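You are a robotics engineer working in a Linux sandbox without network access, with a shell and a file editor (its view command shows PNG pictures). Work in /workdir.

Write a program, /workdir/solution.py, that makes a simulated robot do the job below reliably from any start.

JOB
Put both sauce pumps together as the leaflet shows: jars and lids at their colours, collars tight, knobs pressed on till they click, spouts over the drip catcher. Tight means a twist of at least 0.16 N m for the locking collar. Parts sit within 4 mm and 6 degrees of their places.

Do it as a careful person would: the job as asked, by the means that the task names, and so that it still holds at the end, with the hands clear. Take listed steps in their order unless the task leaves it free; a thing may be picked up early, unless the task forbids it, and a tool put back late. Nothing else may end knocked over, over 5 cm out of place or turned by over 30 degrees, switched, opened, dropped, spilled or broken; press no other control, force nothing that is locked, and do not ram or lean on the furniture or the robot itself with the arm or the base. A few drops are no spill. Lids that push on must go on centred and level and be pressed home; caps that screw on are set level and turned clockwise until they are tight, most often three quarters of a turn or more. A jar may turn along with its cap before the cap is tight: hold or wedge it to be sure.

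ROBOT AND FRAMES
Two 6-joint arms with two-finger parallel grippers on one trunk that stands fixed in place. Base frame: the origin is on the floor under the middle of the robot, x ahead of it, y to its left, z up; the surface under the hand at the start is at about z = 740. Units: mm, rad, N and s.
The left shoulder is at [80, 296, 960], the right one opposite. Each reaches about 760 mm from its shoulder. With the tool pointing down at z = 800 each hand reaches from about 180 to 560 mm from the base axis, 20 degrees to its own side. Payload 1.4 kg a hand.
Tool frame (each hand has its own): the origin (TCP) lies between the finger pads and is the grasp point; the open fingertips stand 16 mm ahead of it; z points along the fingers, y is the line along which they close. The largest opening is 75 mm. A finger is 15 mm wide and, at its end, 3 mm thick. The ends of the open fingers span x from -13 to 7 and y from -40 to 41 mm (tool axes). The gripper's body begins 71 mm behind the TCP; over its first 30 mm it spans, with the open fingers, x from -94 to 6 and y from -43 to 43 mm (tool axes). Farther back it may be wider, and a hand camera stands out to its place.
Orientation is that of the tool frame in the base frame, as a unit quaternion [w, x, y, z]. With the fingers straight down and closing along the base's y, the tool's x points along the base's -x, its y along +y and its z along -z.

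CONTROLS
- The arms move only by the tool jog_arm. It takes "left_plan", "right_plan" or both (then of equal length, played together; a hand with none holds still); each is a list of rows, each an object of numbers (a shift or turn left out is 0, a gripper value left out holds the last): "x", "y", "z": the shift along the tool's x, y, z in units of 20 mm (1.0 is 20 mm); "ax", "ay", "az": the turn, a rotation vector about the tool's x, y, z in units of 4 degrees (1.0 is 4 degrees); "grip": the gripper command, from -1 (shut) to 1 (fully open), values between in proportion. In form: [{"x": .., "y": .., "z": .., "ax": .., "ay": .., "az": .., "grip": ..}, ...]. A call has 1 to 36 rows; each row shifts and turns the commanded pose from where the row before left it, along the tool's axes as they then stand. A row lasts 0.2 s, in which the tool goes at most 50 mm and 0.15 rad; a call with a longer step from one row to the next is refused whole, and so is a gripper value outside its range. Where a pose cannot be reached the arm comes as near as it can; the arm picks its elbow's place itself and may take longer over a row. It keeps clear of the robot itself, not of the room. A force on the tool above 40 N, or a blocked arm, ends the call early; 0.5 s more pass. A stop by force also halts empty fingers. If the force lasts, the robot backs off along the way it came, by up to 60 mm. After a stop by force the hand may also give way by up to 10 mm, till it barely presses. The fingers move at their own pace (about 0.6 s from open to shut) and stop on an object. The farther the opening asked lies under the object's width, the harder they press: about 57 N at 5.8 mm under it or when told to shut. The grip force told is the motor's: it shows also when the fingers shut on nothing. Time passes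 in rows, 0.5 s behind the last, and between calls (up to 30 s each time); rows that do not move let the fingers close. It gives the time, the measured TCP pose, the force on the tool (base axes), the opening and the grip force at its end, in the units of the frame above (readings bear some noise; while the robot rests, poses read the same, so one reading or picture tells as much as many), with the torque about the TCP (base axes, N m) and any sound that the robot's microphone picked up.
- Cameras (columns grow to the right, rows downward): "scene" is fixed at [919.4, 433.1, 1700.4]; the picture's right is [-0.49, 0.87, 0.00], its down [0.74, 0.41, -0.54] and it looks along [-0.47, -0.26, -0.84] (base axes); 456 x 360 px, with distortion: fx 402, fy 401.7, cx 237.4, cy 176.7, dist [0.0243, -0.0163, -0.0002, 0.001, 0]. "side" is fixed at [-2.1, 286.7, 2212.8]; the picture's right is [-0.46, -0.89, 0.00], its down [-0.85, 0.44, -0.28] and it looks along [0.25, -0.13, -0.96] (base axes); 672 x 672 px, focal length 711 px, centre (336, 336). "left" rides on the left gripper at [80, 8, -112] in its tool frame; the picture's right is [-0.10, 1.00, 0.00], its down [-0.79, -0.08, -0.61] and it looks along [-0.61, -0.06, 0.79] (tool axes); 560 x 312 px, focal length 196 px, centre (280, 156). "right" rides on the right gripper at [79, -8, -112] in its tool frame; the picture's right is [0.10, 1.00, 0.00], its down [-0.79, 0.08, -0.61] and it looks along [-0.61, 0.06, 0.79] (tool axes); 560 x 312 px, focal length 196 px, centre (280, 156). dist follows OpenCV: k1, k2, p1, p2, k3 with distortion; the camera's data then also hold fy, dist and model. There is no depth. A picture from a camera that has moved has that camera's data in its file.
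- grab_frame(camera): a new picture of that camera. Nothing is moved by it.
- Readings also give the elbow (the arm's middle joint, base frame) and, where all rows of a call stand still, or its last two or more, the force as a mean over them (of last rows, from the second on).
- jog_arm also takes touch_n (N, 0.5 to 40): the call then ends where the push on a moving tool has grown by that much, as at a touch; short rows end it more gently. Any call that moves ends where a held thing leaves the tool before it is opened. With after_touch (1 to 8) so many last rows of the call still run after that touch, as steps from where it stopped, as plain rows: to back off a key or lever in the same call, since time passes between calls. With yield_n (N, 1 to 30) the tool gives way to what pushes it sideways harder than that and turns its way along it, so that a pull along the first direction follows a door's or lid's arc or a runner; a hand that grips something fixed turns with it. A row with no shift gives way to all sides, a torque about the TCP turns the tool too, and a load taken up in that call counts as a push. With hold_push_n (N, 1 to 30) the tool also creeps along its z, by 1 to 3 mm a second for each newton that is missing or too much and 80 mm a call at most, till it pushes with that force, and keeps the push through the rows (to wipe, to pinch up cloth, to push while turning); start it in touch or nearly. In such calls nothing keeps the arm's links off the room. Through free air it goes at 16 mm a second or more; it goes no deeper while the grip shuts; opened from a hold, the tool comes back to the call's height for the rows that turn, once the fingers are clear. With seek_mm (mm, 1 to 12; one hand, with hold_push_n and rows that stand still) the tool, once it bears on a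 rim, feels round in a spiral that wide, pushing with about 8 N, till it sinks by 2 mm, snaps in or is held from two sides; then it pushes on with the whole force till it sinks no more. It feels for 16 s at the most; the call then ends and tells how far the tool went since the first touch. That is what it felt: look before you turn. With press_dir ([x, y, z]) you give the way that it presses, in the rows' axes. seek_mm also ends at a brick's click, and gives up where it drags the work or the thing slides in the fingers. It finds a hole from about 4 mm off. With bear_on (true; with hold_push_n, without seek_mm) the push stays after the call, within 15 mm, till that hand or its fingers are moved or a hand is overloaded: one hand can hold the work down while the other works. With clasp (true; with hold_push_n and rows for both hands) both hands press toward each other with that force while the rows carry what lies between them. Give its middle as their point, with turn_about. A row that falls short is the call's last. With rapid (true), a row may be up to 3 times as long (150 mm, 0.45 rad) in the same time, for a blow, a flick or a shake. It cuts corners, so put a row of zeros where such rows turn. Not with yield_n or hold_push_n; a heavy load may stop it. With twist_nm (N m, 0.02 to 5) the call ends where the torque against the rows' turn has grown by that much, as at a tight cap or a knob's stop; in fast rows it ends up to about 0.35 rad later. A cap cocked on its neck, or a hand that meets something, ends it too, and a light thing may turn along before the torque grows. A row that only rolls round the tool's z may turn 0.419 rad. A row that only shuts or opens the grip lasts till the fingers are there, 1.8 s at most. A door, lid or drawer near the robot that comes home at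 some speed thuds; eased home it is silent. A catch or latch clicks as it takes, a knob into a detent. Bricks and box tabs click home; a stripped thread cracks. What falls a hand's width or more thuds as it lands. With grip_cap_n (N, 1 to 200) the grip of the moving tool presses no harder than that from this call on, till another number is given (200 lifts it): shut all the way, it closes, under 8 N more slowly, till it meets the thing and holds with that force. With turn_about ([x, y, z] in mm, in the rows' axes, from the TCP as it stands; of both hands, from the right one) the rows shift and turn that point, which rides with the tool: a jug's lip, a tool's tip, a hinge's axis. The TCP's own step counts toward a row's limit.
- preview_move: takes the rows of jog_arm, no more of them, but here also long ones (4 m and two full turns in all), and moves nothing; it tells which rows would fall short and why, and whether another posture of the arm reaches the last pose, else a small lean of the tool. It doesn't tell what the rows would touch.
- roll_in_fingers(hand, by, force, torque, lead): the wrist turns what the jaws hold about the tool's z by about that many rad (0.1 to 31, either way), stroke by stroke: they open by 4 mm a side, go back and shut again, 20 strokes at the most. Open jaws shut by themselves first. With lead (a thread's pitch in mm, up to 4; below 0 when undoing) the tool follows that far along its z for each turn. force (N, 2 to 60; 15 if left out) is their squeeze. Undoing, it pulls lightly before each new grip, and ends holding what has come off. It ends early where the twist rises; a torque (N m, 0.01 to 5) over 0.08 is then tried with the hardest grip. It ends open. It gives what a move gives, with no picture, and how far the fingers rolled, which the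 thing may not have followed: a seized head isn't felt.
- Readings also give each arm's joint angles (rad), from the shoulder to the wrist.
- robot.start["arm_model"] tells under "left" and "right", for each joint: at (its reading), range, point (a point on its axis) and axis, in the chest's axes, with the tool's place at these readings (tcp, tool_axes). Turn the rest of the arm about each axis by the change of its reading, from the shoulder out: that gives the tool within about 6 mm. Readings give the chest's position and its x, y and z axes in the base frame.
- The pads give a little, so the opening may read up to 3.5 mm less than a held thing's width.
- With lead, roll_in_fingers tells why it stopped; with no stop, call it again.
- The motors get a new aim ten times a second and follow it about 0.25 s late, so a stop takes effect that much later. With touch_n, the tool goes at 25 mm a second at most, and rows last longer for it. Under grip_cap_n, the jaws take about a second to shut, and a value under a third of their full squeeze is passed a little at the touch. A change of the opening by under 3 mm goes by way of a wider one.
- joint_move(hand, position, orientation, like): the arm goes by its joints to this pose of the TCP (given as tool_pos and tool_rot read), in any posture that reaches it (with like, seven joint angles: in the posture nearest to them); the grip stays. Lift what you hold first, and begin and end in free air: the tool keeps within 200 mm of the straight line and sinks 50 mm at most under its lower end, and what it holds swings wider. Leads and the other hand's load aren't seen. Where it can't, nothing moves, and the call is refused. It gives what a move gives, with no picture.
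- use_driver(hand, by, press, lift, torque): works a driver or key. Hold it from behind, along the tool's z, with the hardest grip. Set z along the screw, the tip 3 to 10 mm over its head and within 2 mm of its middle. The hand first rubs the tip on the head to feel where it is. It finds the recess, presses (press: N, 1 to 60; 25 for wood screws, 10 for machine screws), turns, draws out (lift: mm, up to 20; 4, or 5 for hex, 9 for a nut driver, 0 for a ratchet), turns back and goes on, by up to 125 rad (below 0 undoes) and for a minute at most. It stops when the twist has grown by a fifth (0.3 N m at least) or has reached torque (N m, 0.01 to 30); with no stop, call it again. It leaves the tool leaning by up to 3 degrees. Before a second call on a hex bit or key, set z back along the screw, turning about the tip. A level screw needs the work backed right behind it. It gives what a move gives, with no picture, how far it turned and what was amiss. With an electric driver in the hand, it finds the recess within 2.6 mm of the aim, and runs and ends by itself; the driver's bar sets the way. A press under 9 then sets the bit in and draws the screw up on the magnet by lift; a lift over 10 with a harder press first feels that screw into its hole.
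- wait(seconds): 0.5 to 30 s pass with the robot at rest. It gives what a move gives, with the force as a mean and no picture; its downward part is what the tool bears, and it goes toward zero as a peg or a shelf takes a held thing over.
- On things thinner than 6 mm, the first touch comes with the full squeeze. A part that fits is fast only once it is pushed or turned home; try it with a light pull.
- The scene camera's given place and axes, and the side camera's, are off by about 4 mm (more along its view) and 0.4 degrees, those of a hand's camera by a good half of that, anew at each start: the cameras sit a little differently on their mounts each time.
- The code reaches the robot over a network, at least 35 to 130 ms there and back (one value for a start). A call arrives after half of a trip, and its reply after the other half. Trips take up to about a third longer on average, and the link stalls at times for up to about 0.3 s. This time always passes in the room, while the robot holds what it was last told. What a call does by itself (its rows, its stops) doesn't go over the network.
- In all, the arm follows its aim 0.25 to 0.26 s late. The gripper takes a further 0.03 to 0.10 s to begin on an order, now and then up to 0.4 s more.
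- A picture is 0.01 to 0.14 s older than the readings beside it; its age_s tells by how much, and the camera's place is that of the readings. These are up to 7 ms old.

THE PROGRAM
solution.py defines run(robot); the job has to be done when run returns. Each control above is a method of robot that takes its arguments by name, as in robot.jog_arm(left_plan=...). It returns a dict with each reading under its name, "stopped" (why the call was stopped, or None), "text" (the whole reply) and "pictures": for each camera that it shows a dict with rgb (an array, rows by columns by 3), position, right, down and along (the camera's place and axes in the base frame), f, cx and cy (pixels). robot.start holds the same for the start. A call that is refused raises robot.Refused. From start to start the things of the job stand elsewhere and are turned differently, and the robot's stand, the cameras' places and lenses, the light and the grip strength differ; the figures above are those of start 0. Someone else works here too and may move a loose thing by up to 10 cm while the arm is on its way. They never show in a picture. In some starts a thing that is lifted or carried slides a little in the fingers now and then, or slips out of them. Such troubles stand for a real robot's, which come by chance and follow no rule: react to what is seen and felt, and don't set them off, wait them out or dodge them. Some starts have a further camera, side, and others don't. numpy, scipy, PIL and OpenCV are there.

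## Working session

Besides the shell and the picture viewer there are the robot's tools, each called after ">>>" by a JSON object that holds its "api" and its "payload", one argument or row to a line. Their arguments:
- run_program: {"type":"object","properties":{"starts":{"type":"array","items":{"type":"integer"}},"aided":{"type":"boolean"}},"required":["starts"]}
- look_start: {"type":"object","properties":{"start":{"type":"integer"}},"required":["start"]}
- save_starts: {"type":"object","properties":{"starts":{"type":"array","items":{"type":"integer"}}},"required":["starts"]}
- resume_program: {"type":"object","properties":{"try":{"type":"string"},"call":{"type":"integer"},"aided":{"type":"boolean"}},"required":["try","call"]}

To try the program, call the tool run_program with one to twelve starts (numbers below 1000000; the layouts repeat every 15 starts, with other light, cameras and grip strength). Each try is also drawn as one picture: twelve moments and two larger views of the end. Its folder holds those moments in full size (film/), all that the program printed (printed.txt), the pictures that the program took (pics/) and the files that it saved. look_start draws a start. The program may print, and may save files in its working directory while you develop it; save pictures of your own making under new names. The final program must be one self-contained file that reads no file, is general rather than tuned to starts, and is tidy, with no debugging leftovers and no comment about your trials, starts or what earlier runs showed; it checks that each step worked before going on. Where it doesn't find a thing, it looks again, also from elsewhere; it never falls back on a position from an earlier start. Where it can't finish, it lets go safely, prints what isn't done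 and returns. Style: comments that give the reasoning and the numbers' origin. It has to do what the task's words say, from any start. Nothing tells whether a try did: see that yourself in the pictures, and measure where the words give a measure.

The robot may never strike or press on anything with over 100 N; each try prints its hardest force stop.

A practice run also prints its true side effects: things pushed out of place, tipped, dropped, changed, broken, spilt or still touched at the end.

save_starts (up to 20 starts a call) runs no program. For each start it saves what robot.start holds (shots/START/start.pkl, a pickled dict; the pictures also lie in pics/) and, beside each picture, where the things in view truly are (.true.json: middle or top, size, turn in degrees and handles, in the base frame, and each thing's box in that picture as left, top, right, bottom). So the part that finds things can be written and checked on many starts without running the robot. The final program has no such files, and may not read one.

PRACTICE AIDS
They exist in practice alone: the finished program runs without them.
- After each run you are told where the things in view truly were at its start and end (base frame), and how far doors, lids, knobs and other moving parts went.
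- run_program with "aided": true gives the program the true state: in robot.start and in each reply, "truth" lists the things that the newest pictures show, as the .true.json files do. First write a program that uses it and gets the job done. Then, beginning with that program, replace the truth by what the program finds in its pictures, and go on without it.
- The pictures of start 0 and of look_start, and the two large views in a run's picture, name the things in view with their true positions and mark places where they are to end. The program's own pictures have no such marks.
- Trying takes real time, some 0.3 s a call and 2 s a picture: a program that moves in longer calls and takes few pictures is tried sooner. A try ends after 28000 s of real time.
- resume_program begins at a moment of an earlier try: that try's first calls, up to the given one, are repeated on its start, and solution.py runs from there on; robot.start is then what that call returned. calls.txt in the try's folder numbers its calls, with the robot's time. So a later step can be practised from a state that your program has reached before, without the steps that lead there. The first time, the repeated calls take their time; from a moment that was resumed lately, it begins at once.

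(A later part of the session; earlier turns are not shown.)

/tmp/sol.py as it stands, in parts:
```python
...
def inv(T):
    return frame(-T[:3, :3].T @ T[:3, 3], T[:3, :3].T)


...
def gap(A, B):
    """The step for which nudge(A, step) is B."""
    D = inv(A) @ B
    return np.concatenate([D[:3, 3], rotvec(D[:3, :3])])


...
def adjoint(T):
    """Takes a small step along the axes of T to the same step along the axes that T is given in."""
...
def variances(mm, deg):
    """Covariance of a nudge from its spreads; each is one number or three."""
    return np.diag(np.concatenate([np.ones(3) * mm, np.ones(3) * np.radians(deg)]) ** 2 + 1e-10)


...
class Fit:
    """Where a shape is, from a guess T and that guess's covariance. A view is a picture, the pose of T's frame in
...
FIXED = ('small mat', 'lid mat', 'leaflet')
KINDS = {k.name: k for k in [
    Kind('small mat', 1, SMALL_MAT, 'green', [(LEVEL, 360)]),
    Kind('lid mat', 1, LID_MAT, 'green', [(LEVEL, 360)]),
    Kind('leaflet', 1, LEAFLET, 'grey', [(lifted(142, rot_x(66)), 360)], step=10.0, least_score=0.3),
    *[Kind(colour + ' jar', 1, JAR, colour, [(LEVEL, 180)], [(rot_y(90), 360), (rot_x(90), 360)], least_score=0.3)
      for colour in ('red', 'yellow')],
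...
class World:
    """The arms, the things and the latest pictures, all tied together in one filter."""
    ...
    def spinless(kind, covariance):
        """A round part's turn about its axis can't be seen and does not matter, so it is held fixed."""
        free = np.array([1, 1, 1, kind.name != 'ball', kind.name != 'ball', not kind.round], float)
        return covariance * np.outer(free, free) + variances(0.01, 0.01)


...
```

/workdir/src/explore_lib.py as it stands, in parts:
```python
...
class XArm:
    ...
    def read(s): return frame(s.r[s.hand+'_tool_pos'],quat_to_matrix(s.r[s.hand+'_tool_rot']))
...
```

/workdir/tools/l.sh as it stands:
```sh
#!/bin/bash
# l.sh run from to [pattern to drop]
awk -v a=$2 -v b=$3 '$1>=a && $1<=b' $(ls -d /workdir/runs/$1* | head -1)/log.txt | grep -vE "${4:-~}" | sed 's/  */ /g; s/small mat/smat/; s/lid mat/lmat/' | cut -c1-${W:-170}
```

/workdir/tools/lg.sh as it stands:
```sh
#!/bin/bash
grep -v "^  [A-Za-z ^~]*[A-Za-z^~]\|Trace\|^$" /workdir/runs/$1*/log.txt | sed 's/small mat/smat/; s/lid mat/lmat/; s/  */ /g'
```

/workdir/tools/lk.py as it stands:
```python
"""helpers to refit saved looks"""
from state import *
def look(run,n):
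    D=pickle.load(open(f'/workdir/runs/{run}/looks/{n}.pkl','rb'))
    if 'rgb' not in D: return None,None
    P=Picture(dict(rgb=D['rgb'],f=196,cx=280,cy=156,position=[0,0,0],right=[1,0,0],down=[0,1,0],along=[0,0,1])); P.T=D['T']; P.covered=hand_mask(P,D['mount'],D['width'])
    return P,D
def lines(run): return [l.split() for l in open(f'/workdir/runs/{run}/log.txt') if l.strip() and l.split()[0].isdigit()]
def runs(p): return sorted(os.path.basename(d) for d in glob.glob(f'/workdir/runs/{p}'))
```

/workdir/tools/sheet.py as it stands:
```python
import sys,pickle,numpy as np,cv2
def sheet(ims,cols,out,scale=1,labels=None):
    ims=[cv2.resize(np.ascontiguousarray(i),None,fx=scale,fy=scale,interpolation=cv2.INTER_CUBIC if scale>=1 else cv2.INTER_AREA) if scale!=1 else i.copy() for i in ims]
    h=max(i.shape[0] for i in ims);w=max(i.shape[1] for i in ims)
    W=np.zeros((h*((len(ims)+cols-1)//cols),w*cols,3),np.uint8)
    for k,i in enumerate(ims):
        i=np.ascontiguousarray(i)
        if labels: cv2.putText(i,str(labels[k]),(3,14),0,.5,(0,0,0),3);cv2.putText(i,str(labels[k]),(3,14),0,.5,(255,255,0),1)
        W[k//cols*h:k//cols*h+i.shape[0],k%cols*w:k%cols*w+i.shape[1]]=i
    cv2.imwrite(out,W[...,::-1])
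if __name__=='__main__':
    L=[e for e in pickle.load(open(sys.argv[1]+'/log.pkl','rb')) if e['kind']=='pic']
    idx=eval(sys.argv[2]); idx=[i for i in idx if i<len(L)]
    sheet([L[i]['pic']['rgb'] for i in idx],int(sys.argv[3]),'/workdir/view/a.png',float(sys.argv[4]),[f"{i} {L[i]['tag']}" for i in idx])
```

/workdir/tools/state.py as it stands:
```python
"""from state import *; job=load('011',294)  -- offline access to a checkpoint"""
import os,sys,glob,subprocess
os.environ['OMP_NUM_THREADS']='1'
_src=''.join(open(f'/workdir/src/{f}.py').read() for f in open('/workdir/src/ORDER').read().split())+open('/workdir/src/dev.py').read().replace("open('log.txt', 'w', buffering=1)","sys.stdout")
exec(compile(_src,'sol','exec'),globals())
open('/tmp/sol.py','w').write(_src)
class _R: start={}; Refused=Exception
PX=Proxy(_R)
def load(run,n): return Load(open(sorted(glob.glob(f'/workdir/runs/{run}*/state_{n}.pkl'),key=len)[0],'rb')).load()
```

>>> {"api": "run_program", "payload": {
  "starts": [16,17,18,20,21,22,24,28],
  "aided": true
}}

```text
start 16: the program ran to its end; ended at 1279 s after 759 calls; force stops 0; side effects: none; picture: runs/032_start16/film.png
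truly, at the start (base frame, mm): pump stand middle [558.0, 174.0, 766.0], turned -89.0 degrees; drip catcher middle [377.0, 505.0, 757.0], turned -90.0 degrees; red sauce jar middle [489.0, 528.0, 790.0], turned -19.0 degrees; pump body middle [620.0, 633.0, 797.0], turned 38.0 degrees; red jar lid middle [420.0, 345.0, 764.0], turned -90.0 degrees; valve ball middle [365.0, 114.0, 747.0], turned -93.0 degrees; pump spring middle [360.0, 152.0, 762.0], turned -72.0 degrees; pump plunger middle [600.0, -5.0, 792.0], turned -90.0 degrees; pump spout middle [566.0, -183.0, 756.0], turned 14.0 degrees; yellow sauce jar middle [485.0, 676.0, 782.0], turned 142.0 degrees; pump body middle [671.0, 499.0, 796.0], turned -4.0 degrees; yellow jar lid middle [563.0, 345.0, 764.0], turned -90.0 degrees; valve ball middle [467.0, -23.0, 755.0], turned -2.0 degrees; pump spring middle [495.0, -90.0, 770.0], turned 102.0 degrees; pump plunger middle [600.0, -75.0, 792.0], turned -90.0 degrees; pump spout middle [616.0, -327.0, 748.0], turned 175.0 degrees
truly, at the end (base frame, mm): pump stand middle [415.0, 165.0, 766.0], turned -87.0 degrees; drip catcher middle [356.0, 160.0, 756.0], turned -87.0 degrees; red sauce jar middle [443.0, 216.0, 790.0], turned -87.0 degrees; pump body middle [448.0, 117.0, 804.0], turned -87.0 degrees; red jar lid middle [441.0, 214.0, 837.0], turned -87.0 degrees; valve ball middle [461.0, 216.0, 767.0], turned 153.0 degrees; pump spring middle [462.0, 216.0, 800.0], turned 94.0 degrees; pump plunger middle [444.0, -40.0, 756.0], turned -66.0 degrees; pump spout middle [566.0, -183.0, 756.0], turned 14.0 degrees; yellow sauce jar middle [449.0, 116.0, 790.0], turned 93.0 degrees; pump body middle [442.0, 215.0, 804.0], turned -87.0 degrees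; yellow jar lid middle [449.0, 116.0, 837.0], turned -88.0 degrees; valve ball middle [468.0, 117.0, 767.0], turned 2.0 degrees; pump spring middle [469.0, 118.0, 800.0], turned 149.0 degrees; pump plunger middle [600.0, -75.0, 792.0], turned -90.0 degrees; pump spout middle [616.0, -327.0, 748.0], turned 175.0 degrees
Not done: plunger (red), plunger (yellow), collar (red), collar (yellow), knob (red), knob (yellow), spout (red), spout (yellow); no way was found to move the plunger

start 17: the program ran to its end; ended at 1415 s after 917 calls; force stops 0; side effects: none; picture: runs/032_start17/film.png
truly, at the start (base frame, mm): pump stand middle [432.0, 181.0, 766.0], turned -87.0 degrees; drip catcher middle [277.0, 505.0, 757.0], turned -90.0 degrees; red sauce jar middle [365.0, 505.0, 790.0], turned -162.0 degrees; pump body middle [490.0, 655.0, 792.0], turned -79.0 degrees; red jar lid middle [320.0, 345.0, 764.0], turned -90.0 degrees; valve ball middle [326.0, -313.0, 747.0], turned 97.0 degrees; pump spring middle [245.0, 73.0, 750.0], turned -7.0 degrees; pump plunger middle [500.0, -5.0, 792.0], turned -90.0 degrees; pump spout middle [661.0, -211.0, 748.0], turned -14.0 degrees; yellow sauce jar middle [334.0, 685.0, 782.0], turned -6.0 degrees; pump body middle [609.0, 470.0, 792.0], turned -20.0 degrees; yellow jar lid middle [463.0, 345.0, 764.0], turned -90.0 degrees; valve ball middle [280.0, 85.0, 747.0], turned 26.0 degrees; pump spring middle [302.0, 62.0, 750.0], turned -176.0 degrees; pump plunger middle [500.0, -75.0, 792.0], turned -90.0 degrees; pump spout middle [580.0, -342.0, 748.0], turned 50.0 degrees
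truly, at the end (base frame, mm): pump stand middle [390.0, 148.0, 766.0], turned -86.0 degrees; drip catcher middle [331.0, 143.0, 756.0], turned -86.0 degrees; red sauce jar middle [417.0, 199.0, 790.0], turned -86.0 degrees; pump body middle [427.0, 101.0, 804.0], turned -85.0 degrees; red jar lid middle [419.0, 199.0, 837.0], turned -87.0 degrees; valve ball middle [447.0, 104.0, 767.0], turned 149.0 degrees; pump spring middle [439.0, 200.0, 800.0], turned -106.0 degrees; pump plunger middle [438.0, 200.0, 867.0], turned -38.0 degrees; pump spout middle [358.0, 196.0, 853.0], turned -88.0 degrees; yellow sauce jar middle [426.0, 101.0, 790.0], turned -86.0 degrees; pump body middle [419.0, 199.0, 804.0], turned -86.0 degrees; yellow jar lid middle [427.0, 102.0, 837.0], turned -85.0 degrees; pump spring middle [447.0, 103.0, 800.0], turned 139.0 degrees; pump plunger middle [447.0, 103.0, 867.0], turned -52.0 degrees; pump spout middle [367.0, 96.0, 853.0], turned -85.0 degrees; locking collar middle [438.0, 200.0, 852.0], turned 138.0 degrees

start 18: the program ran to its end; ended at 977 s after 539 calls; force stops 0; side effects: none; picture: runs/032_start18/film.png
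truly, at the start (base frame, mm): pump stand middle [488.0, 107.0, 766.0], turned -97.0 degrees; drip catcher middle [336.0, 548.0, 757.0], turned 91.0 degrees; red sauce jar middle [427.0, 420.0, 790.0], turned -90.0 degrees; pump body middle [676.0, 631.0, 792.0], turned 41.0 degrees; red jar lid middle [370.0, 295.0, 764.0], turned -90.0 degrees; valve ball middle [505.0, -38.0, 755.0], turned 101.0 degrees; pump spring middle [349.0, 199.0, 762.0], turned 138.0 degrees; pump plunger middle [550.0, -55.0, 792.0], turned -90.0 degrees; pump spout middle [498.0, -176.0, 756.0], turned -173.0 degrees; yellow sauce jar middle [485.0, 602.0, 782.0], turned -107.0 degrees; pump body middle [611.0, 434.0, 798.0], turned 124.0 degrees; yellow jar lid middle [513.0, 295.0, 764.0], turned -90.0 degrees; valve ball middle [280.0, 23.0, 747.0], turned 148.0 degrees; pump spring middle [314.0, 147.0, 762.0], turned -35.0 degrees; pump plunger middle [550.0, -125.0, 792.0], turned -90.0 degrees; pump spout middle [583.0, -277.0, 752.0], turned 122.0 degrees
truly, at the end (base frame, mm): pump stand middle [396.0, 96.0, 766.0], turned -93.0 degrees; drip catcher middle [337.0, 98.0, 756.0], turned -93.0 degrees; red sauce jar middle [431.0, 145.0, 790.0], turned -93.0 degrees; pump body middle [676.0, 631.0, 792.0], turned 41.0 degrees; red jar lid middle [370.0, 295.0, 764.0], turned -90.0 degrees; valve ball middle [505.0, -38.0, 755.0], turned 101.0 degrees; pump spring middle [458.0, 524.0, 758.0], turned 98.0 degrees; pump plunger middle [550.0, -55.0, 792.0], turned -90.0 degrees; pump spout middle [498.0, -176.0, 756.0], turned -173.0 degrees; yellow sauce jar middle [426.0, 44.0, 790.0], turned -93.0 degrees; pump body middle [390.0, 565.0, 763.0], turned 41.0 degrees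; yellow jar lid middle [513.0, 295.0, 764.0], turned -90.0 degrees; valve ball middle [309.0, 400.0, 755.0], turned -142.0 degrees; pump spring middle [339.0, -81.0, 770.0], turned 4.0 degrees; pump plunger middle [550.0, -125.0, 792.0], turned -90.0 degrees; pump spout middle [583.0, -277.0, 752.0], turned 122.0 degrees
Not done: body (red), body (yellow), red lid (red), yellow lid (yellow), ball (red), ball (yellow), spring (red), spring (yellow), plunger (red), plunger (yellow), collar (red), collar (yellow), knob (red), knob (yellow), spout (red), spout (yellow); no way was found to move the body

start 20: the program ran to its end; ended at 882 s after 565 calls; force stops 0; side effects: none; picture: runs/032_start20/film.png
truly, at the start (base frame, mm): pump stand middle [501.0, 75.0, 766.0], turned -94.0 degrees; drip catcher middle [368.0, 414.0, 757.0], turned -93.0 degrees; red sauce jar middle [466.0, 374.0, 790.0], turned -93.0 degrees; pump body middle [658.0, 495.0, 798.0], turned -46.0 degrees; red jar lid middle [404.0, 252.0, 764.0], turned -93.0 degrees; valve ball middle [547.0, -49.0, 747.0], turned -112.0 degrees; pump spring middle [417.0, -99.0, 770.0], turned -36.0 degrees; pump plunger middle [600.0, -105.0, 792.0], turned -90.0 degrees; pump spout middle [605.0, -230.0, 756.0], turned -125.0 degrees; yellow sauce jar middle [509.0, 520.0, 789.0], turned -22.0 degrees; pump body middle [651.0, 392.0, 798.0], turned -95.0 degrees; yellow jar lid middle [547.0, 246.0, 764.0], turned -93.0 degrees; valve ball middle [548.0, -144.0, 755.0], turned -22.0 degrees; pump spring middle [564.0, -255.0, 770.0], turned -175.0 degrees; pump plunger middle [600.0, -175.0, 792.0], turned -90.0 degrees; pump spout middle [537.0, -340.0, 756.0],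 turned -65.0 degrees
truly, at the end (base frame, mm): pump stand middle [422.0, 98.0, 766.0], turned -94.0 degrees; drip catcher middle [363.0, 101.0, 756.0], turned -94.0 degrees; red sauce jar middle [457.0, 147.0, 790.0], turned -94.0 degrees; pump body middle [450.0, 44.0, 804.0], turned -94.0 degrees; red jar lid middle [459.0, 148.0, 837.0], turned -94.0 degrees; valve ball middle [477.0, 146.0, 767.0], turned -177.0 degrees; pump spring middle [417.0, -99.0, 770.0], turned -36.0 degrees; pump plunger middle [600.0, -105.0, 792.0], turned -90.0 degrees; pump spout middle [605.0, -230.0, 756.0], turned -125.0 degrees; yellow sauce jar middle [450.0, 45.0, 790.0], turned -94.0 degrees; pump body middle [458.0, 147.0, 804.0], turned -94.0 degrees; yellow jar lid middle [451.0, 45.0, 837.0], turned -93.0 degrees; valve ball middle [548.0, -144.0, 755.0], turned -22.0 degrees; pump spring middle [564.0, -255.0, 770.0], turned -175.0 degrees; pump plunger middle [600.0, -175.0, 792.0], turned -90.0 degrees; pump spout middle [537.0, -340.0, 756.0], turned -65.0 degrees
Not done: ball (red), ball (yellow), spring (red), spring (yellow), plunger (red), plunger (yellow), collar (red), collar (yellow), knob (red), knob (yellow), spout (red), spout (yellow); no way was found to move the ball

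start 21: the program ran to its end; ended at 1141 s after 672 calls; force stops 0; side effects: none; picture: runs/032_start21/film.png
truly, at the start (base frame, mm): pump stand middle [402.0, 169.0, 766.0], turned -90.0 degrees; drip catcher middle [261.0, 534.0, 757.0], turned -95.0 degrees; red sauce jar middle [358.0, 491.0, 790.0], turned -95.0 degrees; pump body middle [486.0, 604.0, 800.0], turned -23.0 degrees; red jar lid middle [291.0, 371.0, 764.0], turned -95.0 degrees; valve ball middle [491.0, -247.0, 755.0], turned -66.0 degrees; pump spring middle [451.0, -105.0, 770.0], turned 59.0 degrees; pump plunger middle [500.0, -5.0, 792.0], turned -90.0 degrees; pump spout middle [561.0, -181.0, 752.0], turned -167.0 degrees; yellow sauce jar middle [365.0, 583.0, 790.0], turned -95.0 degrees; pump body middle [497.0, 485.0, 800.0], turned 167.0 degrees; yellow jar lid middle [434.0, 360.0, 764.0], turned -95.0 degrees; valve ball middle [426.0, -11.0, 755.0], turned -84.0 degrees; pump spring middle [212.0, -165.0, 762.0], turned -80.0 degrees; pump plunger middle [500.0, -75.0, 792.0], turned -90.0 degrees; pump spout middle [406.0, -314.0, 748.0], turned -55.0 degrees
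truly, at the end (base frame, mm): pump stand middle [321.0, 138.0, 766.0], turned -89.0 degrees; drip catcher middle [261.0, 136.0, 756.0], turned -89.0 degrees; red sauce jar middle [352.0, 188.0, 790.0], turned -90.0 degrees; pump body middle [352.0, 88.0, 804.0], turned -90.0 degrees; red jar lid middle [352.0, 187.0, 837.0], turned -90.0 degrees; pump spring middle [372.0, 188.0, 800.0], turned 151.0 degrees; pump plunger middle [372.0, 188.0, 867.0], turned 18.0 degrees; pump spout middle [291.0, 189.0, 853.0], turned -92.0 degrees; yellow sauce jar middle [353.0, 88.0, 790.0], turned -90.0 degrees; pump body middle [351.0, 188.0, 804.0], turned -91.0 degrees; yellow jar lid middle [352.0, 87.0, 837.0], turned -90.0 degrees; valve ball middle [371.0, 187.0, 767.0], turned -43.0 degrees; pump spring middle [373.0, 88.0, 800.0], turned 90.0 degrees; pump plunger middle [372.0, 88.0, 867.0], turned 0.0 degrees; pump spout middle [292.0, 89.0, 853.0], turned -92.0 degrees; locking collar middle [371.0, 188.0, 852.0], turned 98.0 degrees

start 22: the program ran to its end; ended at 1424 s after 934 calls; force stops 0; side effects: none; picture: runs/032_start22/film.png
truly, at the start (base frame, mm): pump stand middle [437.0, 67.0, 766.0], turned -93.0 degrees; drip catcher middle [256.0, 412.0, 757.0], turned -103.0 degrees; red sauce jar middle [384.0, 382.0, 790.0], turned -93.0 degrees; pump body middle [506.0, 412.0, 800.0], turned -170.0 degrees; red jar lid middle [321.0, 260.0, 764.0], turned -93.0 degrees; pump spring middle [230.0, -296.0, 762.0], turned 163.0 degrees; pump plunger middle [500.0, -105.0, 792.0], turned -90.0 degrees; pump spout middle [557.0, -296.0, 756.0], turned -69.0 degrees; yellow sauce jar middle [423.0, 547.0, 782.0], turned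 95.0 degrees; pump body middle [596.0, 355.0, 792.0], turned -152.0 degrees; yellow jar lid middle [464.0, 253.0, 764.0], turned -93.0 degrees; valve ball middle [486.0, -415.0, 747.0], turned -9.0 degrees; pump spring middle [268.0, -410.0, 750.0], turned -4.0 degrees; pump plunger middle [500.0, -175.0, 792.0], turned -90.0 degrees; pump spout middle [616.0, -403.0, 748.0], turned -115.0 degrees; locking collar middle [328.0, -256.0, 757.0], turned -114.0 degrees
truly, at the end (base frame, mm): pump stand middle [341.0, 60.0, 766.0], turned -90.0 degrees; drip catcher middle [281.0, 59.0, 756.0], turned 90.0 degrees; red sauce jar middle [372.0, 110.0, 790.0], turned -91.0 degrees; pump body middle [372.0, 110.0, 804.0], turned -91.0 degrees; red jar lid middle [371.0, 109.0, 837.0], turned -91.0 degrees; pump spring middle [391.0, 110.0, 800.0], turned 174.0 degrees; pump plunger middle [391.0, 109.0, 867.0], turned -61.0 degrees; pump spout middle [311.0, 111.0, 853.0], turned -91.0 degrees; yellow sauce jar middle [373.0, 10.0, 790.0], turned 90.0 degrees; pump body middle [374.0, 9.0, 804.0], turned -90.0 degrees; yellow jar lid middle [373.0, 9.0, 837.0], turned -90.0 degrees; pump spring middle [394.0, 10.0, 800.0], turned 28.0 degrees; pump plunger middle [394.0, 10.0, 867.0], turned -99.0 degrees; pump spout middle [314.0, 9.0, 853.0], turned -89.0 degrees; locking collar middle [392.0, 109.0, 852.0], turned 135.0 degrees; pump knob middle [391.0, 109.0, 913.0], turned -172.0 degrees

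start 24: the program ran to its end; ended at 1173 s after 676 calls; force stops 0; side effects: none; picture: runs/032_start24/film.png
truly, at the start (base frame, mm): pump stand middle [383.0, 66.0, 766.0], turned -87.0 degrees; drip catcher middle [313.0, 415.0, 757.0], turned 97.0 degrees; red sauce jar middle [405.0, 383.0, 790.0], turned -175.0 degrees; pump body middle [562.0, 472.0, 800.0], turned 167.0 degrees; red jar lid middle [363.0, 282.0, 764.0], turned -86.0 degrees; valve ball middle [527.0, 3.0, 747.0], turned -145.0 degrees; pump spring middle [579.0, 122.0, 762.0], turned 27.0 degrees; pump plunger middle [550.0, -105.0, 792.0], turned -90.0 degrees; pump spout middle [519.0, -240.0, 756.0], turned -116.0 degrees; yellow sauce jar middle [382.0, 586.0, 787.0], turned 10.0 degrees; pump body middle [701.0, 387.0, 792.0], turned -169.0 degrees; yellow jar lid middle [506.0, 292.0, 764.0], turned -86.0 degrees; valve ball middle [678.0, -222.0, 747.0], turned -173.0 degrees; pump spring middle [552.0, -58.0, 762.0], turned 155.0 degrees; pump plunger middle [550.0, -175.0, 792.0], turned -90.0 degrees; pump spout middle [471.0, -360.0, 752.0], turned 170.0 degrees
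truly, at the end (base frame, mm): pump stand middle [366.0, 92.0, 766.0], turned -89.0 degrees; drip catcher middle [307.0, 90.0, 756.0], turned 91.0 degrees; red sauce jar middle [397.0, 143.0, 790.0], turned -90.0 degrees; pump body middle [398.0, 142.0, 804.0], turned -90.0 degrees; red jar lid middle [398.0, 143.0, 837.0], turned -91.0 degrees; valve ball middle [418.0, 141.0, 767.0], turned -146.0 degrees; pump spring middle [418.0, 142.0, 800.0], turned 155.0 degrees; pump plunger middle [418.0, 142.0, 867.0], turned -122.0 degrees; pump spout middle [338.0, 141.0, 853.0], turned -89.0 degrees; yellow sauce jar middle [399.0, 42.0, 790.0], turned -90.0 degrees; pump body middle [399.0, 41.0, 804.0], turned -90.0 degrees; yellow jar lid middle [399.0, 42.0, 837.0], turned -90.0 degrees; valve ball middle [420.0, 41.0, 767.0], turned -146.0 degrees; pump spring middle [420.0, 42.0, 800.0], turned -60.0 degrees; pump plunger middle [419.0, 41.0, 867.0], turned -100.0 degrees; pump spout middle [339.0, 41.0, 853.0], turned -88.0 degrees

start 28: the program ran to its end; ended at 1202 s after 735 calls; force stops 0; side effects: none; picture: runs/032_start28/film.png
truly, at the start (base frame, mm): pump stand middle [296.0, 118.0, 766.0], turned -18.0 degrees; drip catcher middle [183.0, 488.0, 755.0], turned 87.0 degrees; red sauce jar middle [327.0, 420.0, 790.0], turned -90.0 degrees; pump body middle [606.0, 552.0, 792.0], turned 152.0 degrees; red jar lid middle [270.0, 295.0, 764.0], turned -90.0 degrees; valve ball middle [174.0, -32.0, 747.0], turned -65.0 degrees; pump spring middle [220.0, -382.0, 762.0], turned 52.0 degrees; pump plunger middle [450.0, -55.0, 792.0], turned -90.0 degrees; pump spout middle [505.0, -190.0, 754.0], turned 164.0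 degrees; yellow sauce jar middle [288.0, 636.0, 782.0], turned -71.0 degrees; pump body middle [484.0, 437.0, 800.0], turned 152.0 degrees; yellow jar lid middle [413.0, 295.0, 764.0], turned -90.0 degrees; valve ball middle [266.0, -60.0, 755.0], turned -174.0 degrees; pump spring middle [498.0, 159.0, 762.0], turned -12.0 degrees; pump plunger middle [450.0, -125.0, 792.0], turned -90.0 degrees; pump spout middle [483.0, -320.0, 750.0], turned 121.0 degrees
truly, at the end (base frame, mm): pump stand middle [296.0, 118.0, 766.0], turned -18.0 degrees; drip catcher middle [278.0, 59.0, 756.0], turned -18.0 degrees; red sauce jar middle [258.0, 163.0, 790.0], turned 161.0 degrees; pump body middle [354.0, 130.0, 804.0], turned -19.0 degrees; red jar lid middle [258.0, 163.0, 837.0], turned -19.0 degrees; pump spring middle [360.0, 149.0, 800.0], turned -146.0 degrees; pump plunger middle [264.0, 182.0, 867.0], turned 11.0 degrees; pump spout middle [504.0, -191.0, 754.0], turned 164.0 degrees; yellow sauce jar middle [354.0, 131.0, 790.0], turned 162.0 degrees; pump body middle [257.0, 163.0, 804.0], turned -19.0 degrees; yellow jar lid middle [354.0, 129.0, 837.0], turned -19.0 degrees; valve ball middle [264.0, 182.0, 767.0], turned 167.0 degrees; pump spring middle [263.0, 182.0, 800.0], turned -111.0 degrees; pump plunger middle [360.0, 149.0, 867.0], turned -28.0 degrees; pump spout middle [483.0, -320.0, 749.0], turned 120.0 degrees; locking collar middle [264.0, 182.0, 852.0], turned -73.0 degrees
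Not done: collar (yellow), knob (red), knob (yellow), spout (red), spout (yellow); the right arm was stopped: out of reach
```

```bash
cd /workdir; for s in 16 17 18 20 21 22 24 28; do echo "== $s"; grep -E 'TROUBLE|thud|Trace|Error' runs/032_start$s/log.txt | sed 's/  */ /g'| cut -c1-130 | head -24; done
```

```text
== 16
 310 436 << jog_arm {'heard': 'thud'}
 311 438 HEARD {'thud'}
 417 659 TROUBLE the plunger would not go in
 424 668 TROUBLE the plunger was lost from sight
 462 721 TROUBLE no way was found to move the plunger
 501 791 TROUBLE no way was found to move the plunger
 538 859 TROUBLE no way was found to move the plunger
 575 928 TROUBLE no way was found to move the plunger
 610 1002 TROUBLE no way was found to move the plunger
 649 1074 TROUBLE no way was found to move the plunger
 686 1142 TROUBLE no way was found to move the plunger
 721 1206 TROUBLE no way was found to move the plunger
== 17
 200 297 TROUBLE the body was lost from sight
 257 374 TROUBLE the body was lost from sight
 768 1196 TROUBLE the knob would not go in
== 18
 191 288 << jog_arm {'stopped': 'stopped in row 9 (left hand): the held thing left the tool', 'heard': 'thud'}
 193 290 HEARD {'thud'}
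 199 294 TROUBLE the body was lost from sight
 238 346 TROUBLE no way was found to move the body
 277 416 TROUBLE no way was found to move the body
 314 485 TROUBLE no way was found to move the body
 351 562 TROUBLE no way was found to move the body
 386 638 TROUBLE no way was found to move the body
 425 717 TROUBLE no way was found to move the body
 462 794 TROUBLE no way was found to move the body
 499 868 TROUBLE no way was found to move the body
== 20
 188 284 TROUBLE no way was found to move the yellow lid
 266 409 TROUBLE no ball shows in the barrel
 305 463 TROUBLE no way was found to move the ball
 379 580 TROUBLE no way was found to move the ball
 414 640 TROUBLE no way was found to move the ball
 490 757 TROUBLE no way was found to move the ball
 527 815 TROUBLE no way was found to move the ball
== 21
 241 367 << jog_arm {'heard': 'thud'}
 242 369 HEARD {'thud'}
 295 459 TROUBLE the plunger was lost from sight
== 22
 170 250 TROUBLE the red lid does not sit right
 214 310 TROUBLE the red lid was lost from sight
 257 373 TROUBLE the red lid was lost from sight
 298 431 TROUBLE the red lid was lost from sight
 344 501 TROUBLE the red lid was lost from sight
 425 606 TROUBLE the ball was lost from sight
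 473 676 TROUBLE the right hand does not get at the ball
== 24
== 28
 201 325 TROUBLE the ball was lost from sight
 254 405 << jog_arm {'heard': 'thud'}
 255 406 HEARD {'thud'}
 257 408 TROUBLE no ball is to be seen
 299 476 TROUBLE the ball was lost from sight
 336 528 TROUBLE no ball is to be seen
 464 732 TROUBLE the plunger was lost from sight
 678 1093 TROUBLE the right arm was stopped: out of reach
 680 1096 TROUBLE the right arm was stopped: out of reach
 682 1099 TROUBLE the right arm was stopped: out of reach
 683 1102 TROUBLE the right arm was stopped: out of reach
 687 1108 TROUBLE the right arm was stopped: out of reach
 689 1114 TROUBLE the right arm was stopped: out of reach
 698 1131 TROUBLE the left arm was stopped: out of reach
 702 1142 TROUBLE the right arm was stopped: out of reach
 704 1145 TROUBLE the right arm was stopped: out of reach
 709 1153 TROUBLE the right arm was stopped: out of reach
 711 1158 TROUBLE the right arm was stopped: out of reach
 717 1173 TROUBLE the left arm was stopped: out of reach
 721 1183 TROUBLE the right arm was stopped: out of reach
 723 1186 TROUBLE the right arm was stopped: out of reach
 727 1193 TROUBLE the right arm was stopped: out of reach
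 729 1199 TROUBLE the right arm was stopped: out of reach
```

```bash
cd /workdir; W=170 bash tools/l.sh 032_start16 372 462 'MARK' | head -70
```

```text
 372 526 circled [ 6.5 -1.7 15.7] [ 1.6 -0.7 3. ]
 373 534 circled [-5.9 -2.2 2.7] [ 2.2 -1.5 1. ]
 374 536 sank 15.50 [-6.6 -1. -5.7] [-3.7 -0.1 -0.9]
 375 537 sank -4 [ 2.3 0.6 10.4] [-3.4 -0.1 8.7]
 376 545 circled [ 1.8 -2.1 10.9] [ 0.6 -0.8 3.9]
 377 553 circled [ 4.3 -1.4 10.9] [ 0.6 -1.5 3.8]
 380 556 fit lmat:0.72/285/s1.4 stand:0.53/21/s1.1 body:0.51/55/s2.0 red jar:0.00/0! red lid:0.90/69/s1.9 plunger:0.51/106/s1.4
 381 558 over [ 0.3 -0.2 3.9]
 382 560 sank 24.50 [ 0.4 -0.7 -1.6] [0.1 0. 1.8]
 383 561 sank 15.50 [ 0.5 0.1 -1.5] [ 0.6 -0.4 2.1]
 384 562 sank -4 [ 6.3 0.3 10.6] [-1. -1. 7.]
 385 570 circled [ 5.1 -2.3 11.1] [ 0.8 -2.2 2.7]
 386 578 circled [ 5.1 -2.2 11.1] [ 2.3 -1.4 3.6]
 389 581 fit lmat:0.72/284/s1.2 stand:0.51/20/s0.3! body:0.48/57/s0.6 red jar:0.00/0! red lid:0.89/67/s1.1 plunger:0.51/106/s0.2
 392 585 over [1.6 0.8 6.5]
 393 587 sank 24.50 [ 3.9 -0.8 0.4] [-1. 0.8 0. ]
 394 588 sank 15.50 [ 3.3 -1. -1.3] [1.9 1. 1. ]
 395 590 sank -4 [ 7.7 -1.1 10.3] [-1.3 -1. 8.2]
 396 598 circled [ 6.5 -1.3 10.6] [ 2.2 -0.5 4. ]
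 397 606 circled [ 8. -1. 11.4] [ 2.4 -1.2 1.9]
 400 609 fit lmat:0.71/283/s1.0 stand:0.62/20/s0.2! body:0.52/57/s0.7 red jar:0.00/0! red lid:0.88/68/s1.6 plunger:0.48/107/s0.3
 400 609 over [-0.3 0.4 2.1]
 401 611 sank 24.50 [-0.5 -0.3 -2.2] [ 0.3 -0.4 1.2]
 402 612 sank 15.50 [-0.5 -0.1 -1.4] [ 0.8 -0.3 1.4]
 403 614 sank -4 [ 5.5 0.1 10.4] [-2.3 -1.1 8.2]
 404 622 circled [ 5.2 -1.2 10.6] [ 0.5 -2.4 3.6]
 405 629 circled [ 5.4 -1. 10.8] [ 1.8 -1.5 2.9]
 408 633 fit lmat:0.70/284/s0.5 stand:0.55/28/s0.1 body:0.44/53/s1.2 red jar:0.00/0! red lid:0.90/66/s2.4 plunger:0.52/107/s0.5
 411 637 over [2.2 0.6 6.4]
 412 639 sank 24.50 [4.5 0.9 0. ] [-0.1 1. 1.2]
 413 640 sank 15.50 [4.5 0.3 1.9] [1.5 1.5 1.7]
 414 642 sank -4 [ 7.6 -0.2 10. ] [-0.4 1.2 6.4]
 415 650 circled [ 7. 0.9 10.3] [ 2.4 -1. 2.6]
 416 657 circled [ 8.7 1.4 10.4] [ 2.2 -0.4 1.6]
 417 659 TROUBLE the plunger would not go in
 420 666 down [ 2.6 -0.8 7.2]
 423 668 fit smat:0.57/391/s1.0 plunger:0.13/140/s1.2!
 424 668 fit smat:0.58/388/s0.4 plunger:0.07/123/s1.8!
 424 668 TROUBLE the plunger was lost from sight
 462 721 FOUND in 9 missing [] loose stand(417,163)t0 collar(330,-204)t15 collar(365,-137)t2 knob(476,-360)t0 knob(487,-176)t0 plunger(601,-78)t0 spout(614,-330)t96 spout
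 462 721 TROUBLE no way was found to move the plunger
```

```bash
cd /workdir; W=200 bash tools/l.sh 032_start20 186 192 'MARK'; echo ...; W=200 bash tools/l.sh 032_start20 250 310 'MARK' | head -50;  W=400 bash tools/l.sh 032_start20 300 600 'MARK|fit' | grep -E "FOUND|LEG|TROUB|GLINT"
```

```text
 187 284 HEARD set()
 188 284 fit lmat:0.61/263/s1.6 stand:0.64/400/s1.0 body:0.75/140/s0.4 red jar:0.34/9/s0.4! red lid:0.73/212/s1.2
 188 284 SITS 0.73 212.25 [-0.1 0.9 -1.1][ 0.5 0.2 -0.1]
 188 284 TROUBLE no way was found to move the yellow lid
...
 252 388 fit smat:0.48/146/s2.6 ball:0.46/48/s0.3
 252 388 change [-0. 0.8 0. ][-0. -0. 0.]
 253 390 at [-0.3 -1.3 0.2]
 254 390 fit smat:0.54/117/s1.3 ball:0.53/48/s0.5
 254 390 seen [-1.4 -0.7 -0.3]
 255 392 settled [-0.9 -0.3 -0.2]
 256 393 width 11.90 13.80 58.90
 258 394 fit smat:0.54/129/s1.4 ball:0.62/30/s0.6
 258 394 in hand [-1. -0.1 -0.1][ 0.1 0.1 -0. ]
 260 398 fit lmat:0.62/160/s1.8 stand:0.62/14/s0.4! body:0.62/126/s1.6 red jar:0.79/23/s1.1 red lid:0.59/199/s0.7 ball:0.59/29/s0.5
 262 400 fit lmat:0.55/167/s4.2 stand:0.72/50/s1.3 body:0.60/115/s0.7 red jar:0.66/46/s0.4 red lid:0.63/179/s1.5 ball:0.60/29/s0.1
 262 400 over [-0.2 -0.6 5.1]
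 263 402 sank -4 [-0.8 -1. -2.8] [1.6 2.5 1. ]
 265 409 HEARD set()
 266 409 fit lmat:0.54/157/s2.2 stand:0.72/27/s0.3 body:0.10/125/s2.2! red jar:0.37/79/s0.8 red lid:0.17/194/s0.7!
 266 409 GLINT 1.04 [129.1 -74.9 186.8]
 266 409 TROUBLE no ball shows in the barrel
 305 463 FOUND in 6 missing [] loose stand(422,103)t0 collar(346,-255)t23 collar(405,-353)t2 knob(606,-437)t0 knob(497,-257)t0 plunger(604,-96)t0 plunger(606,-166)t0 spout(609,-224)t97 spout(544,-336)
 305 463 TROUBLE no way was found to move the ball
 305 463 FOUND in 6 missing [] loose stand(422,103)t0 collar(346,-255)t23 collar(405,-353)t2 knob(606,-437)t0 knob(497,-257)t0 plunger(604,-96)t0 plunger(606,-166)t0 spout(609,-224)t97 spout(544,-336)t86 spring(421,-95)t0 spring(572,-247)t0 ball(553,-137)t0 ball(615,-322)t0
 305 463 TROUBLE no way was found to move the ball
 342 522 FOUND in 8 missing ['ball'] loose stand(422,103)t0 collar(346,-255)t23 collar(405,-353)t2 knob(605,-437)t0 knob(497,-257)t0 plunger(604,-96)t0 plunger(605,-167)t0 spout(609,-224)t97 spout(544,-336)t84 spring(420,-94)t0 spring(572,-248)t0 ball(553,-137)t0
 379 580 FOUND in 8 missing [] loose stand(421,103)t0 collar(345,-255)t23 collar(405,-353)t1 knob(605,-436)t1 knob(497,-257)t0 plunger(604,-96)t0 plunger(605,-166)t0 spout(610,-223)t98 spout(548,-336)t89 spring(420,-94)t0 spring(571,-248)t1 ball(552,-137)t0 ball(613,-328)t0
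 379 580 TROUBLE no way was found to move the ball
 414 640 FOUND in 7 missing [] loose stand(421,103)t0 collar(345,-255)t23 collar(405,-352)t2 knob(605,-436)t1 knob(497,-257)t0 plunger(604,-96)t0 plunger(605,-166)t0 spout(609,-223)t97 spout(544,-336)t90 spring(420,-94)t0 spring(571,-247)t1 ball(552,-137)t0 ball(612,-326)t0
 414 640 TROUBLE no way was found to move the ball
 453 700 FOUND in 8 missing ['ball'] loose stand(421,107)t0 collar(345,-255)t23 collar(404,-353)t3 knob(605,-437)t1 knob(497,-257)t1 plunger(604,-96)t0 plunger(605,-166)t0 spout(610,-223)t98 spout(544,-337)t92 spring(420,-94)t0 spring(571,-248)t1 ball(552,-137)t0
 490 757 FOUND in 7 missing [] loose stand(422,103)t0 collar(345,-255)t23 collar(405,-352)t1 knob(605,-436)t1 knob(497,-257)t1 plunger(604,-96)t0 plunger(605,-166)t0 spout(610,-223)t97 spout(544,-336)t95 spring(420,-94)t0 spring(571,-247)t1 ball(552,-137)t0 ball(614,-324)t0
 490 757 TROUBLE no way was found to move the ball
 527 815 FOUND in 8 missing [] loose stand(421,103)t0 collar(345,-255)t23 collar(404,-352)t2 knob(605,-436)t1 knob(496,-257)t1 plunger(603,-96)t0 plunger(605,-166)t0 spout(610,-223)t97 spout(544,-335)t86 spring(420,-94)t1 spring(571,-247)t1 ball(552,-137)t0 ball(611,-255)t0
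 527 815 TROUBLE no way was found to move the ball
 564 872 FOUND in 9 missing [] loose stand(421,103)t0 collar(345,-255)t23 collar(404,-352)t2 knob(605,-437)t2 knob(496,-257)t1 plunger(603,-97)t0 plunger(605,-167)t0 spout(609,-224)t97 spout(544,-337)t97 spring(420,-94)t1 spring(571,-248)t1 ball(552,-137)t0 ball(613,-324)t0
```

```bash
cd /workdir; W=170 bash tools/l.sh 032_start16 348 372 'MARK' | head -30; python3 tools/looks.py 032_start16 "[359,361,365,367,369,419]" 2 1.4
```

```text
 348 488 sank 0.50 [ 0.8 -1.2 -0.5] [ 2.1 -0.8 0.7]
 349 489 sank -4 [ 1. -1.1 0.8] [-0.5 -0.3 1.3]
 351 491 HEARD set()
 351 491 LEG plunger [601.6 -8.5 747.5] left True False 2.00 9.80
 354 497 fit smat:0.54/283/s1.0 plunger:0.68/117/s0.8
 354 497 change [ 0.8 0.9 -0.6][ 0.1 0. -0.1]
 355 500 at [-0.2 -2. 2.5]
 356 500 fit smat:0.52/259/s1.6 plunger:0.63/115/s2.2
 356 500 seen [-0.3 -1.7 2.2]
 360 505 settled [ 0.6 -0.1 -0.4]
 361 506 width 8.70 9.80 54.80
 363 508 fit smat:0.56/261/s1.2 plunger:0.42/107/s2.6
 363 508 in hand [-2.1 -0.1 -0.6][ 0.3 -3.3 -0.5]
 365 510 fit lmat:0.72/256/s1.7 stand:0.50/16/s0.1! body:0.68/72/s1.8 red jar:0.00/0! red lid:0.85/64/s1.1 plunger:0.51/107/s0.8
 367 512 fit lmat:0.72/261/s0.8 stand:0.55/18/s0.2! body:0.62/60/s0.5 red jar:0.00/0! red lid:0.87/67/s0.8 plunger:0.48/107/s0.6
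 370 516 over [ 1.9 -1.1 6.4]
 371 518 sank 24.50 [17. -1.3 15.8] [-1.6 0.3 6.5]
 372 526 circled [ 6.5 -1.7 15.7] [ 1.6 -0.7 3. ]
```

View /workdir/view/a.png

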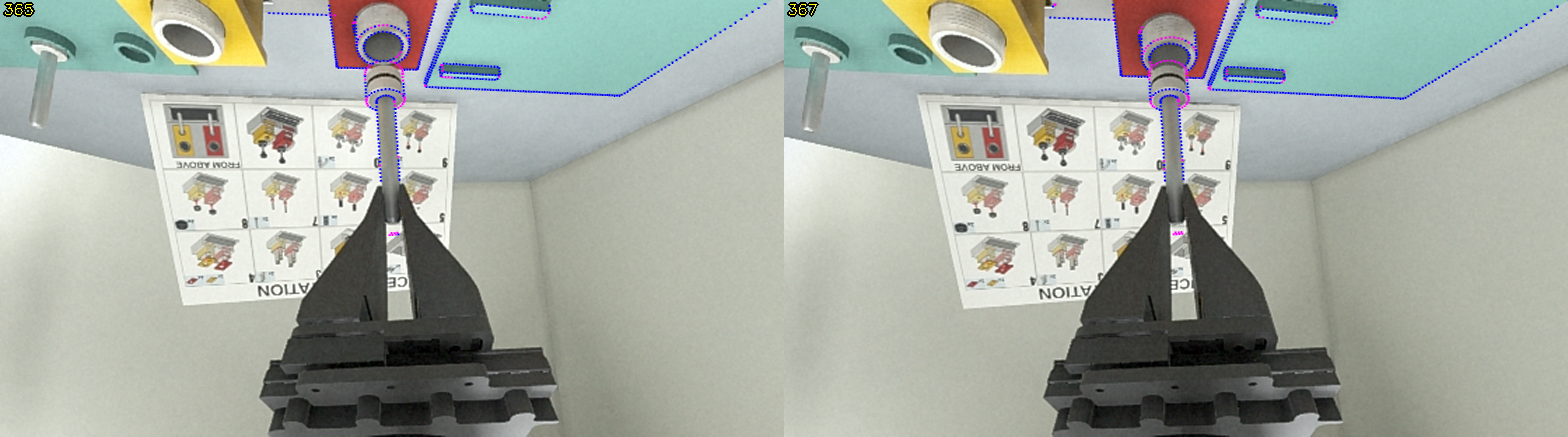

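```bash
cd /workdir/tools; cat > wide.py <<'EOF'
from lk import *
np.set_printoptions(precision=1, suppress=True)
import collections
N=collections.Counter()
for run in sys.argv[1:]:
    for f in sorted(glob.glob(f'/workdir/runs/{run}/looks/*.pkl'),key=lambda s:int(s.split('/')[-1][:-4])):
        n=int(f.split('/')[-1][:-4]); D=pickle.load(open(f,'rb'))
        H=[(nm,T) for nm,T,h,fi in D['things'] if h and fi]
        if not H or H[0][0]=='ball': continue
        P,D=look(run,n); nm,T=H[0]; K=KINDS[nm]
        oth=[(KINDS[m].shape,U) for m,U,h,fi in D['things'] if not h and m not in FIXED and np.linalg.norm(U[:3,3])<260]
        Tt=D['mount']@T; A=adjoint(inv(Tt)); r=[]
        for mm,deg in ((0.5,0.7),(4,6)):
            C=World.spinless(K,A@variances([mm,.1*mm+.1,mm],[.15*deg+.2,deg,.15*deg+.2])@A.T)
            r.append(Fit([(P,np.eye(4),oth)],K.shape,T,C))
        N[nm]+=1
        if r[0].count>20 and r[1].score>r[0].score+0.025:
            g=gap(Tt,D['mount']@r[1].T); d=(D['mount']@r[1].T-Tt)[:3,3]
            print(run,n,nm,f'{r[0].score:.2f}/{r[0].count:.0f} > {r[1].score:.2f}/{r[1].count:.0f}',d,round(np.degrees(np.linalg.norm(g[3:])),1),flush=True)
print(N)
EOF
(python3 wide.py 032_start16 032_start17 032_start18 032_start20 > /tmp/w1.txt & python3 wide.py 032_start21 032_start22 032_start24 032_start28 > /tmp/w2.txt; wait); cat /tmp/w1.txt /tmp/w2.txt
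```

```text
032_start16 50 spring 0.47/47 > 0.52/46 [-2.  -0.3  2.4] 0.6
032_start16 52 spring 0.55/46 > 0.58/47 [-1.  -0.1  1.9] 0.5
032_start16 98 catcher 0.72/205 > 0.76/205 [ 0.1  0.7 -1. ] 1.7
032_start16 100 catcher 0.72/203 > 0.78/203 [ 0.1  0.8 -1.3] 2.1
032_start16 162 body 0.60/329 > 0.63/329 [-0.1 -0.1 -0.1] 1.5
032_start16 326 spring 0.61/50 > 0.68/53 [ 1.7  0.1 -0.6] 3.4
032_start16 363 plunger 0.41/106 > 0.53/110 [-3.6 -1.1 12.3] 6.7
032_start16 365 plunger 0.51/107 > 0.65/109 [-2.1 -0.7 10.1] 4.2
032_start16 367 plunger 0.48/107 > 0.62/109 [-4.7 -0.8 12.1] 7.8
032_start16 380 plunger 0.51/106 > 0.67/95 [ 5.5 -0.   2.1] 4.7
032_start16 389 plunger 0.51/106 > 0.68/113 [ 5.7 -0.   2.1] 6.1
032_start16 400 plunger 0.48/107 > 0.67/98 [5.9 0.1 1.3] 5.5
032_start16 408 plunger 0.52/106 > 0.58/112 [3.8 0.1 2.5] 0.7
032_start17 50 spring 0.55/63 > 0.61/63 [-1.7 -0.2  1.8] 3.6
032_start17 52 spring 0.51/61 > 0.54/62 [-0.7 -0.1  1.1] 1.4
032_start17 101 catcher 0.74/206 > 0.78/202 [ 0.   1.1 -1.9] 2.6
032_start17 147 yellow jar 0.56/209 > 0.59/206 [-0.   0.2 -1.3] 0.4
032_start17 149 yellow jar 0.55/209 > 0.58/203 [ 0.5 -0.1 -3.3] 0.8
032_start17 169 body 0.50/367 > 0.64/374 [-0.2  0.   1.7] 3.3
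032_start17 171 body 0.55/371 > 0.62/366 [-0.1  0.5 -1.3] 2.4
032_start17 309 body 0.55/321 > 0.58/321 [-0.  -0.1  1.4] 0.4
032_start17 415 spring 0.64/37 > 0.85/38 [-1.8 -0.4  0.3] 3.6
032_start17 417 spring 0.68/37 > 0.80/38 [-1.7 -0.6  1. ] 2.5
032_start17 434 spring 0.34/50 > 0.37/65 [0.9 0.2 0.4] 2.2
032_start17 436 spring 0.49/50 > 0.56/53 [-4.7 -0.  -7.3] 0.9
032_start17 478 plunger 0.47/98 > 0.51/97 [-0.1 -0.1  0.9] 1.9
032_start17 578 collar 0.56/114 > 0.61/111 [ 0.8  0.  -1. ] 2.2
032_start17 687 knob 0.50/70 > 0.55/69 [ 1.5 -0.1 -2. ] 0.5
032_start17 827 spout 0.56/315 > 0.59/317 [-0.  -0.1  5.3] 4.9
032_start17 871 spout 0.60/181 > 0.65/184 [-1.7  0.7  2.4] 1.2
032_start18 66 spring 0.32/45 > 0.39/40 [-3.3 -0.1  0.5] 9.0
032_start18 69 spring 0.44/39 > 0.51/38 [-6.3 -0.1 -0. ] 15.2
032_start20 162 body 0.62/262 > 0.65/263 [ 0.9  0.1 -1. ] 0.4
Counter({'body': 27, 'spring': 21, 'spout': 14, 'plunger': 13, 'knob': 13, 'catcher': 12, 'red jar': 12, 'yellow jar': 12, 'red lid': 9, 'yellow lid': 9, 'collar': 8})
032_start21 72 catcher 0.72/183 > 0.83/183 [ 1.8  1.2 -2.7] 1.5
032_start21 279 spring 0.69/38 > 0.76/32 [-2.5  0.1 -0.4] 6.1
032_start21 281 spring 0.71/39 > 0.77/44 [1.  0.9 4.4] 7.0
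032_start21 350 plunger 0.53/94 > 0.55/93 [-0.2 -0.1  1.1] 1.0
032_start21 395 collar 0.49/122 > 0.52/121 [-0.4 -0.1 -0.2] 3.5
032_start21 465 collar 0.53/124 > 0.56/125 [-0.7  0.1  0.6] 3.0
032_start21 575 knob 0.59/70 > 0.62/69 [ 2.7 -0.3 -3.8] 7.2
032_start22 144 body 0.45/324 > 0.50/326 [-0.2 -0.2  0.6] 1.3
032_start22 146 body 0.49/325 > 0.52/326 [-1.1  0.4  3.4] 1.3
032_start22 533 spring 0.74/42 > 0.77/43 [ 0.9 -0.1 -0.6] 1.4
032_start22 554 spring 0.69/39 > 0.72/42 [-0.7 -0.1  1.7] 1.6
032_start22 565 spring 0.69/38 > 0.74/41 [-0.2  0.4  2.1] 2.7
032_start22 584 plunger 0.50/99 > 0.56/100 [ 0.3 -0.  -0.8] 2.6
032_start22 792 knob 0.58/68 > 0.60/68 [ 2.2 -0.2 -3.2] 6.7
032_start22 866 spout 0.46/243 > 0.56/242 [-0.4  0.4 -1.8] 3.1
032_start24 278 spring 0.66/39 > 0.86/45 [ 1.9 -0.2  3.4] 7.6
032_start24 280 spring 0.65/39 > 0.81/40 [ 2.2 -0.1 -0.6] 4.1
032_start24 295 spring 0.63/38 > 0.88/34 [-6.2  0.1 -1.2] 14.8
032_start24 299 spring 0.70/38 > 0.80/39 [ 1.9 -0.4 -0.3] 3.4
032_start24 569 knob 0.65/55 > 0.93/56 [-2.4  0.  -1.8] 11.0
032_start24 571 knob 0.45/55 > 0.70/54 [ 1.6 -0.2  0.5] 6.7
032_start24 573 knob 0.66/55 > 0.73/56 [-1.   0.3  2. ] 1.0
032_start28 51 catcher 0.48/334 > 0.55/337 [-0.9 -0.4  0.9] 4.8
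032_start28 439 spring 0.46/59 > 0.65/56 [-2.2  0.2  2.7] 12.3
032_start28 441 spring 0.63/57 > 0.72/55 [-4.6  0.4  3.7] 4.5
032_start28 450 spring 0.61/56 > 0.67/57 [ 1.3 -0.1 -1.7] 3.8
032_start28 513 plunger 0.54/89 > 0.58/92 [-0.6  0.   2.4] 1.2
032_start28 558 collar 0.57/128 > 0.61/121 [-3.7  0.2  0.5] 9.2
032_start28 560 collar 0.53/127 > 0.69/121 [ 3.  -0.2 -2.5] 4.3
032_start28 574 collar 0.50/124 > 0.57/128 [-2.4 -0.   2.4] 2.5
Counter({'spout': 32, 'collar': 31, 'body': 26, 'spring': 26, 'plunger': 24, 'knob': 20, 'red lid': 13, 'catcher': 12, 'red jar': 12, 'yellow jar': 12, 'yellow lid': 12})
```

```bash
cd /workdir/tools; python3 - <<'EOF'
s=open('wide.py').read()
s=s.replace("for mm,deg in ((0.5,0.7),(4,6)):","for mm,deg,sl in ((0.8,1.5,0),(0.8,1.5,5)):")
s=s.replace("            r.append(","            dn=np.r_[(D['T']@T)[2,:3],0,0,0]; C=C+sl**2*np.outer(dn,dn)\n            r.append(")
s=s.replace("print(run,n,nm,","print(run,n,nm,'up',round((D['T']@r[1].T-D['T']@T)[2,3],1),")
open('wide2.py','w').write(s)
EOF
(python3 wide2.py 032_start16 032_start17 032_start18 032_start20 030_start0 > /tmp/w1.txt & python3 wide2.py 032_start21 032_start22 032_start24 032_start28 > /tmp/w2.txt; wait); cat /tmp/w1.txt /tmp/w2.txt | grep -v Counter
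```

```text
032_start16 365 plunger up -3.8 0.53/107 > 0.60/109 [-0.9 -0.4  5.9] 2.9
032_start16 367 plunger up -3.3 0.48/107 > 0.56/109 [-0.6 -0.3  5.1] 2.4
032_start16 380 plunger up -5.8 0.51/106 > 0.60/95 [ 4.2 -0.1  4.1] 0.3
032_start16 400 plunger up -5.5 0.48/107 > 0.60/98 [ 3.2 -0.1  4.6] 0.5
032_start16 408 plunger up -4.5 0.52/106 > 0.58/111 [3.8 0.1 2.7] 0.6
030_start0 334 spring up -2.4 0.44/49 > 0.47/50 [-1.1 -0.1  2.2] 0.1
032_start22 584 plunger up 1.7 0.50/99 > 0.55/100 [ 0.3 -0.1 -2.1] 1.0
032_start28 55 catcher up -0.4 0.60/185 > 0.63/203 [-0.3 -0.1  0.4] 0.4
032_start28 423 spring up -8.4 0.55/52 > 0.57/55 [-0.1  0.1  8.4] 0.5
032_start28 560 collar up 3.1 0.63/124 > 0.68/123 [ 2.8 -0.2 -2.4] 3.6
```

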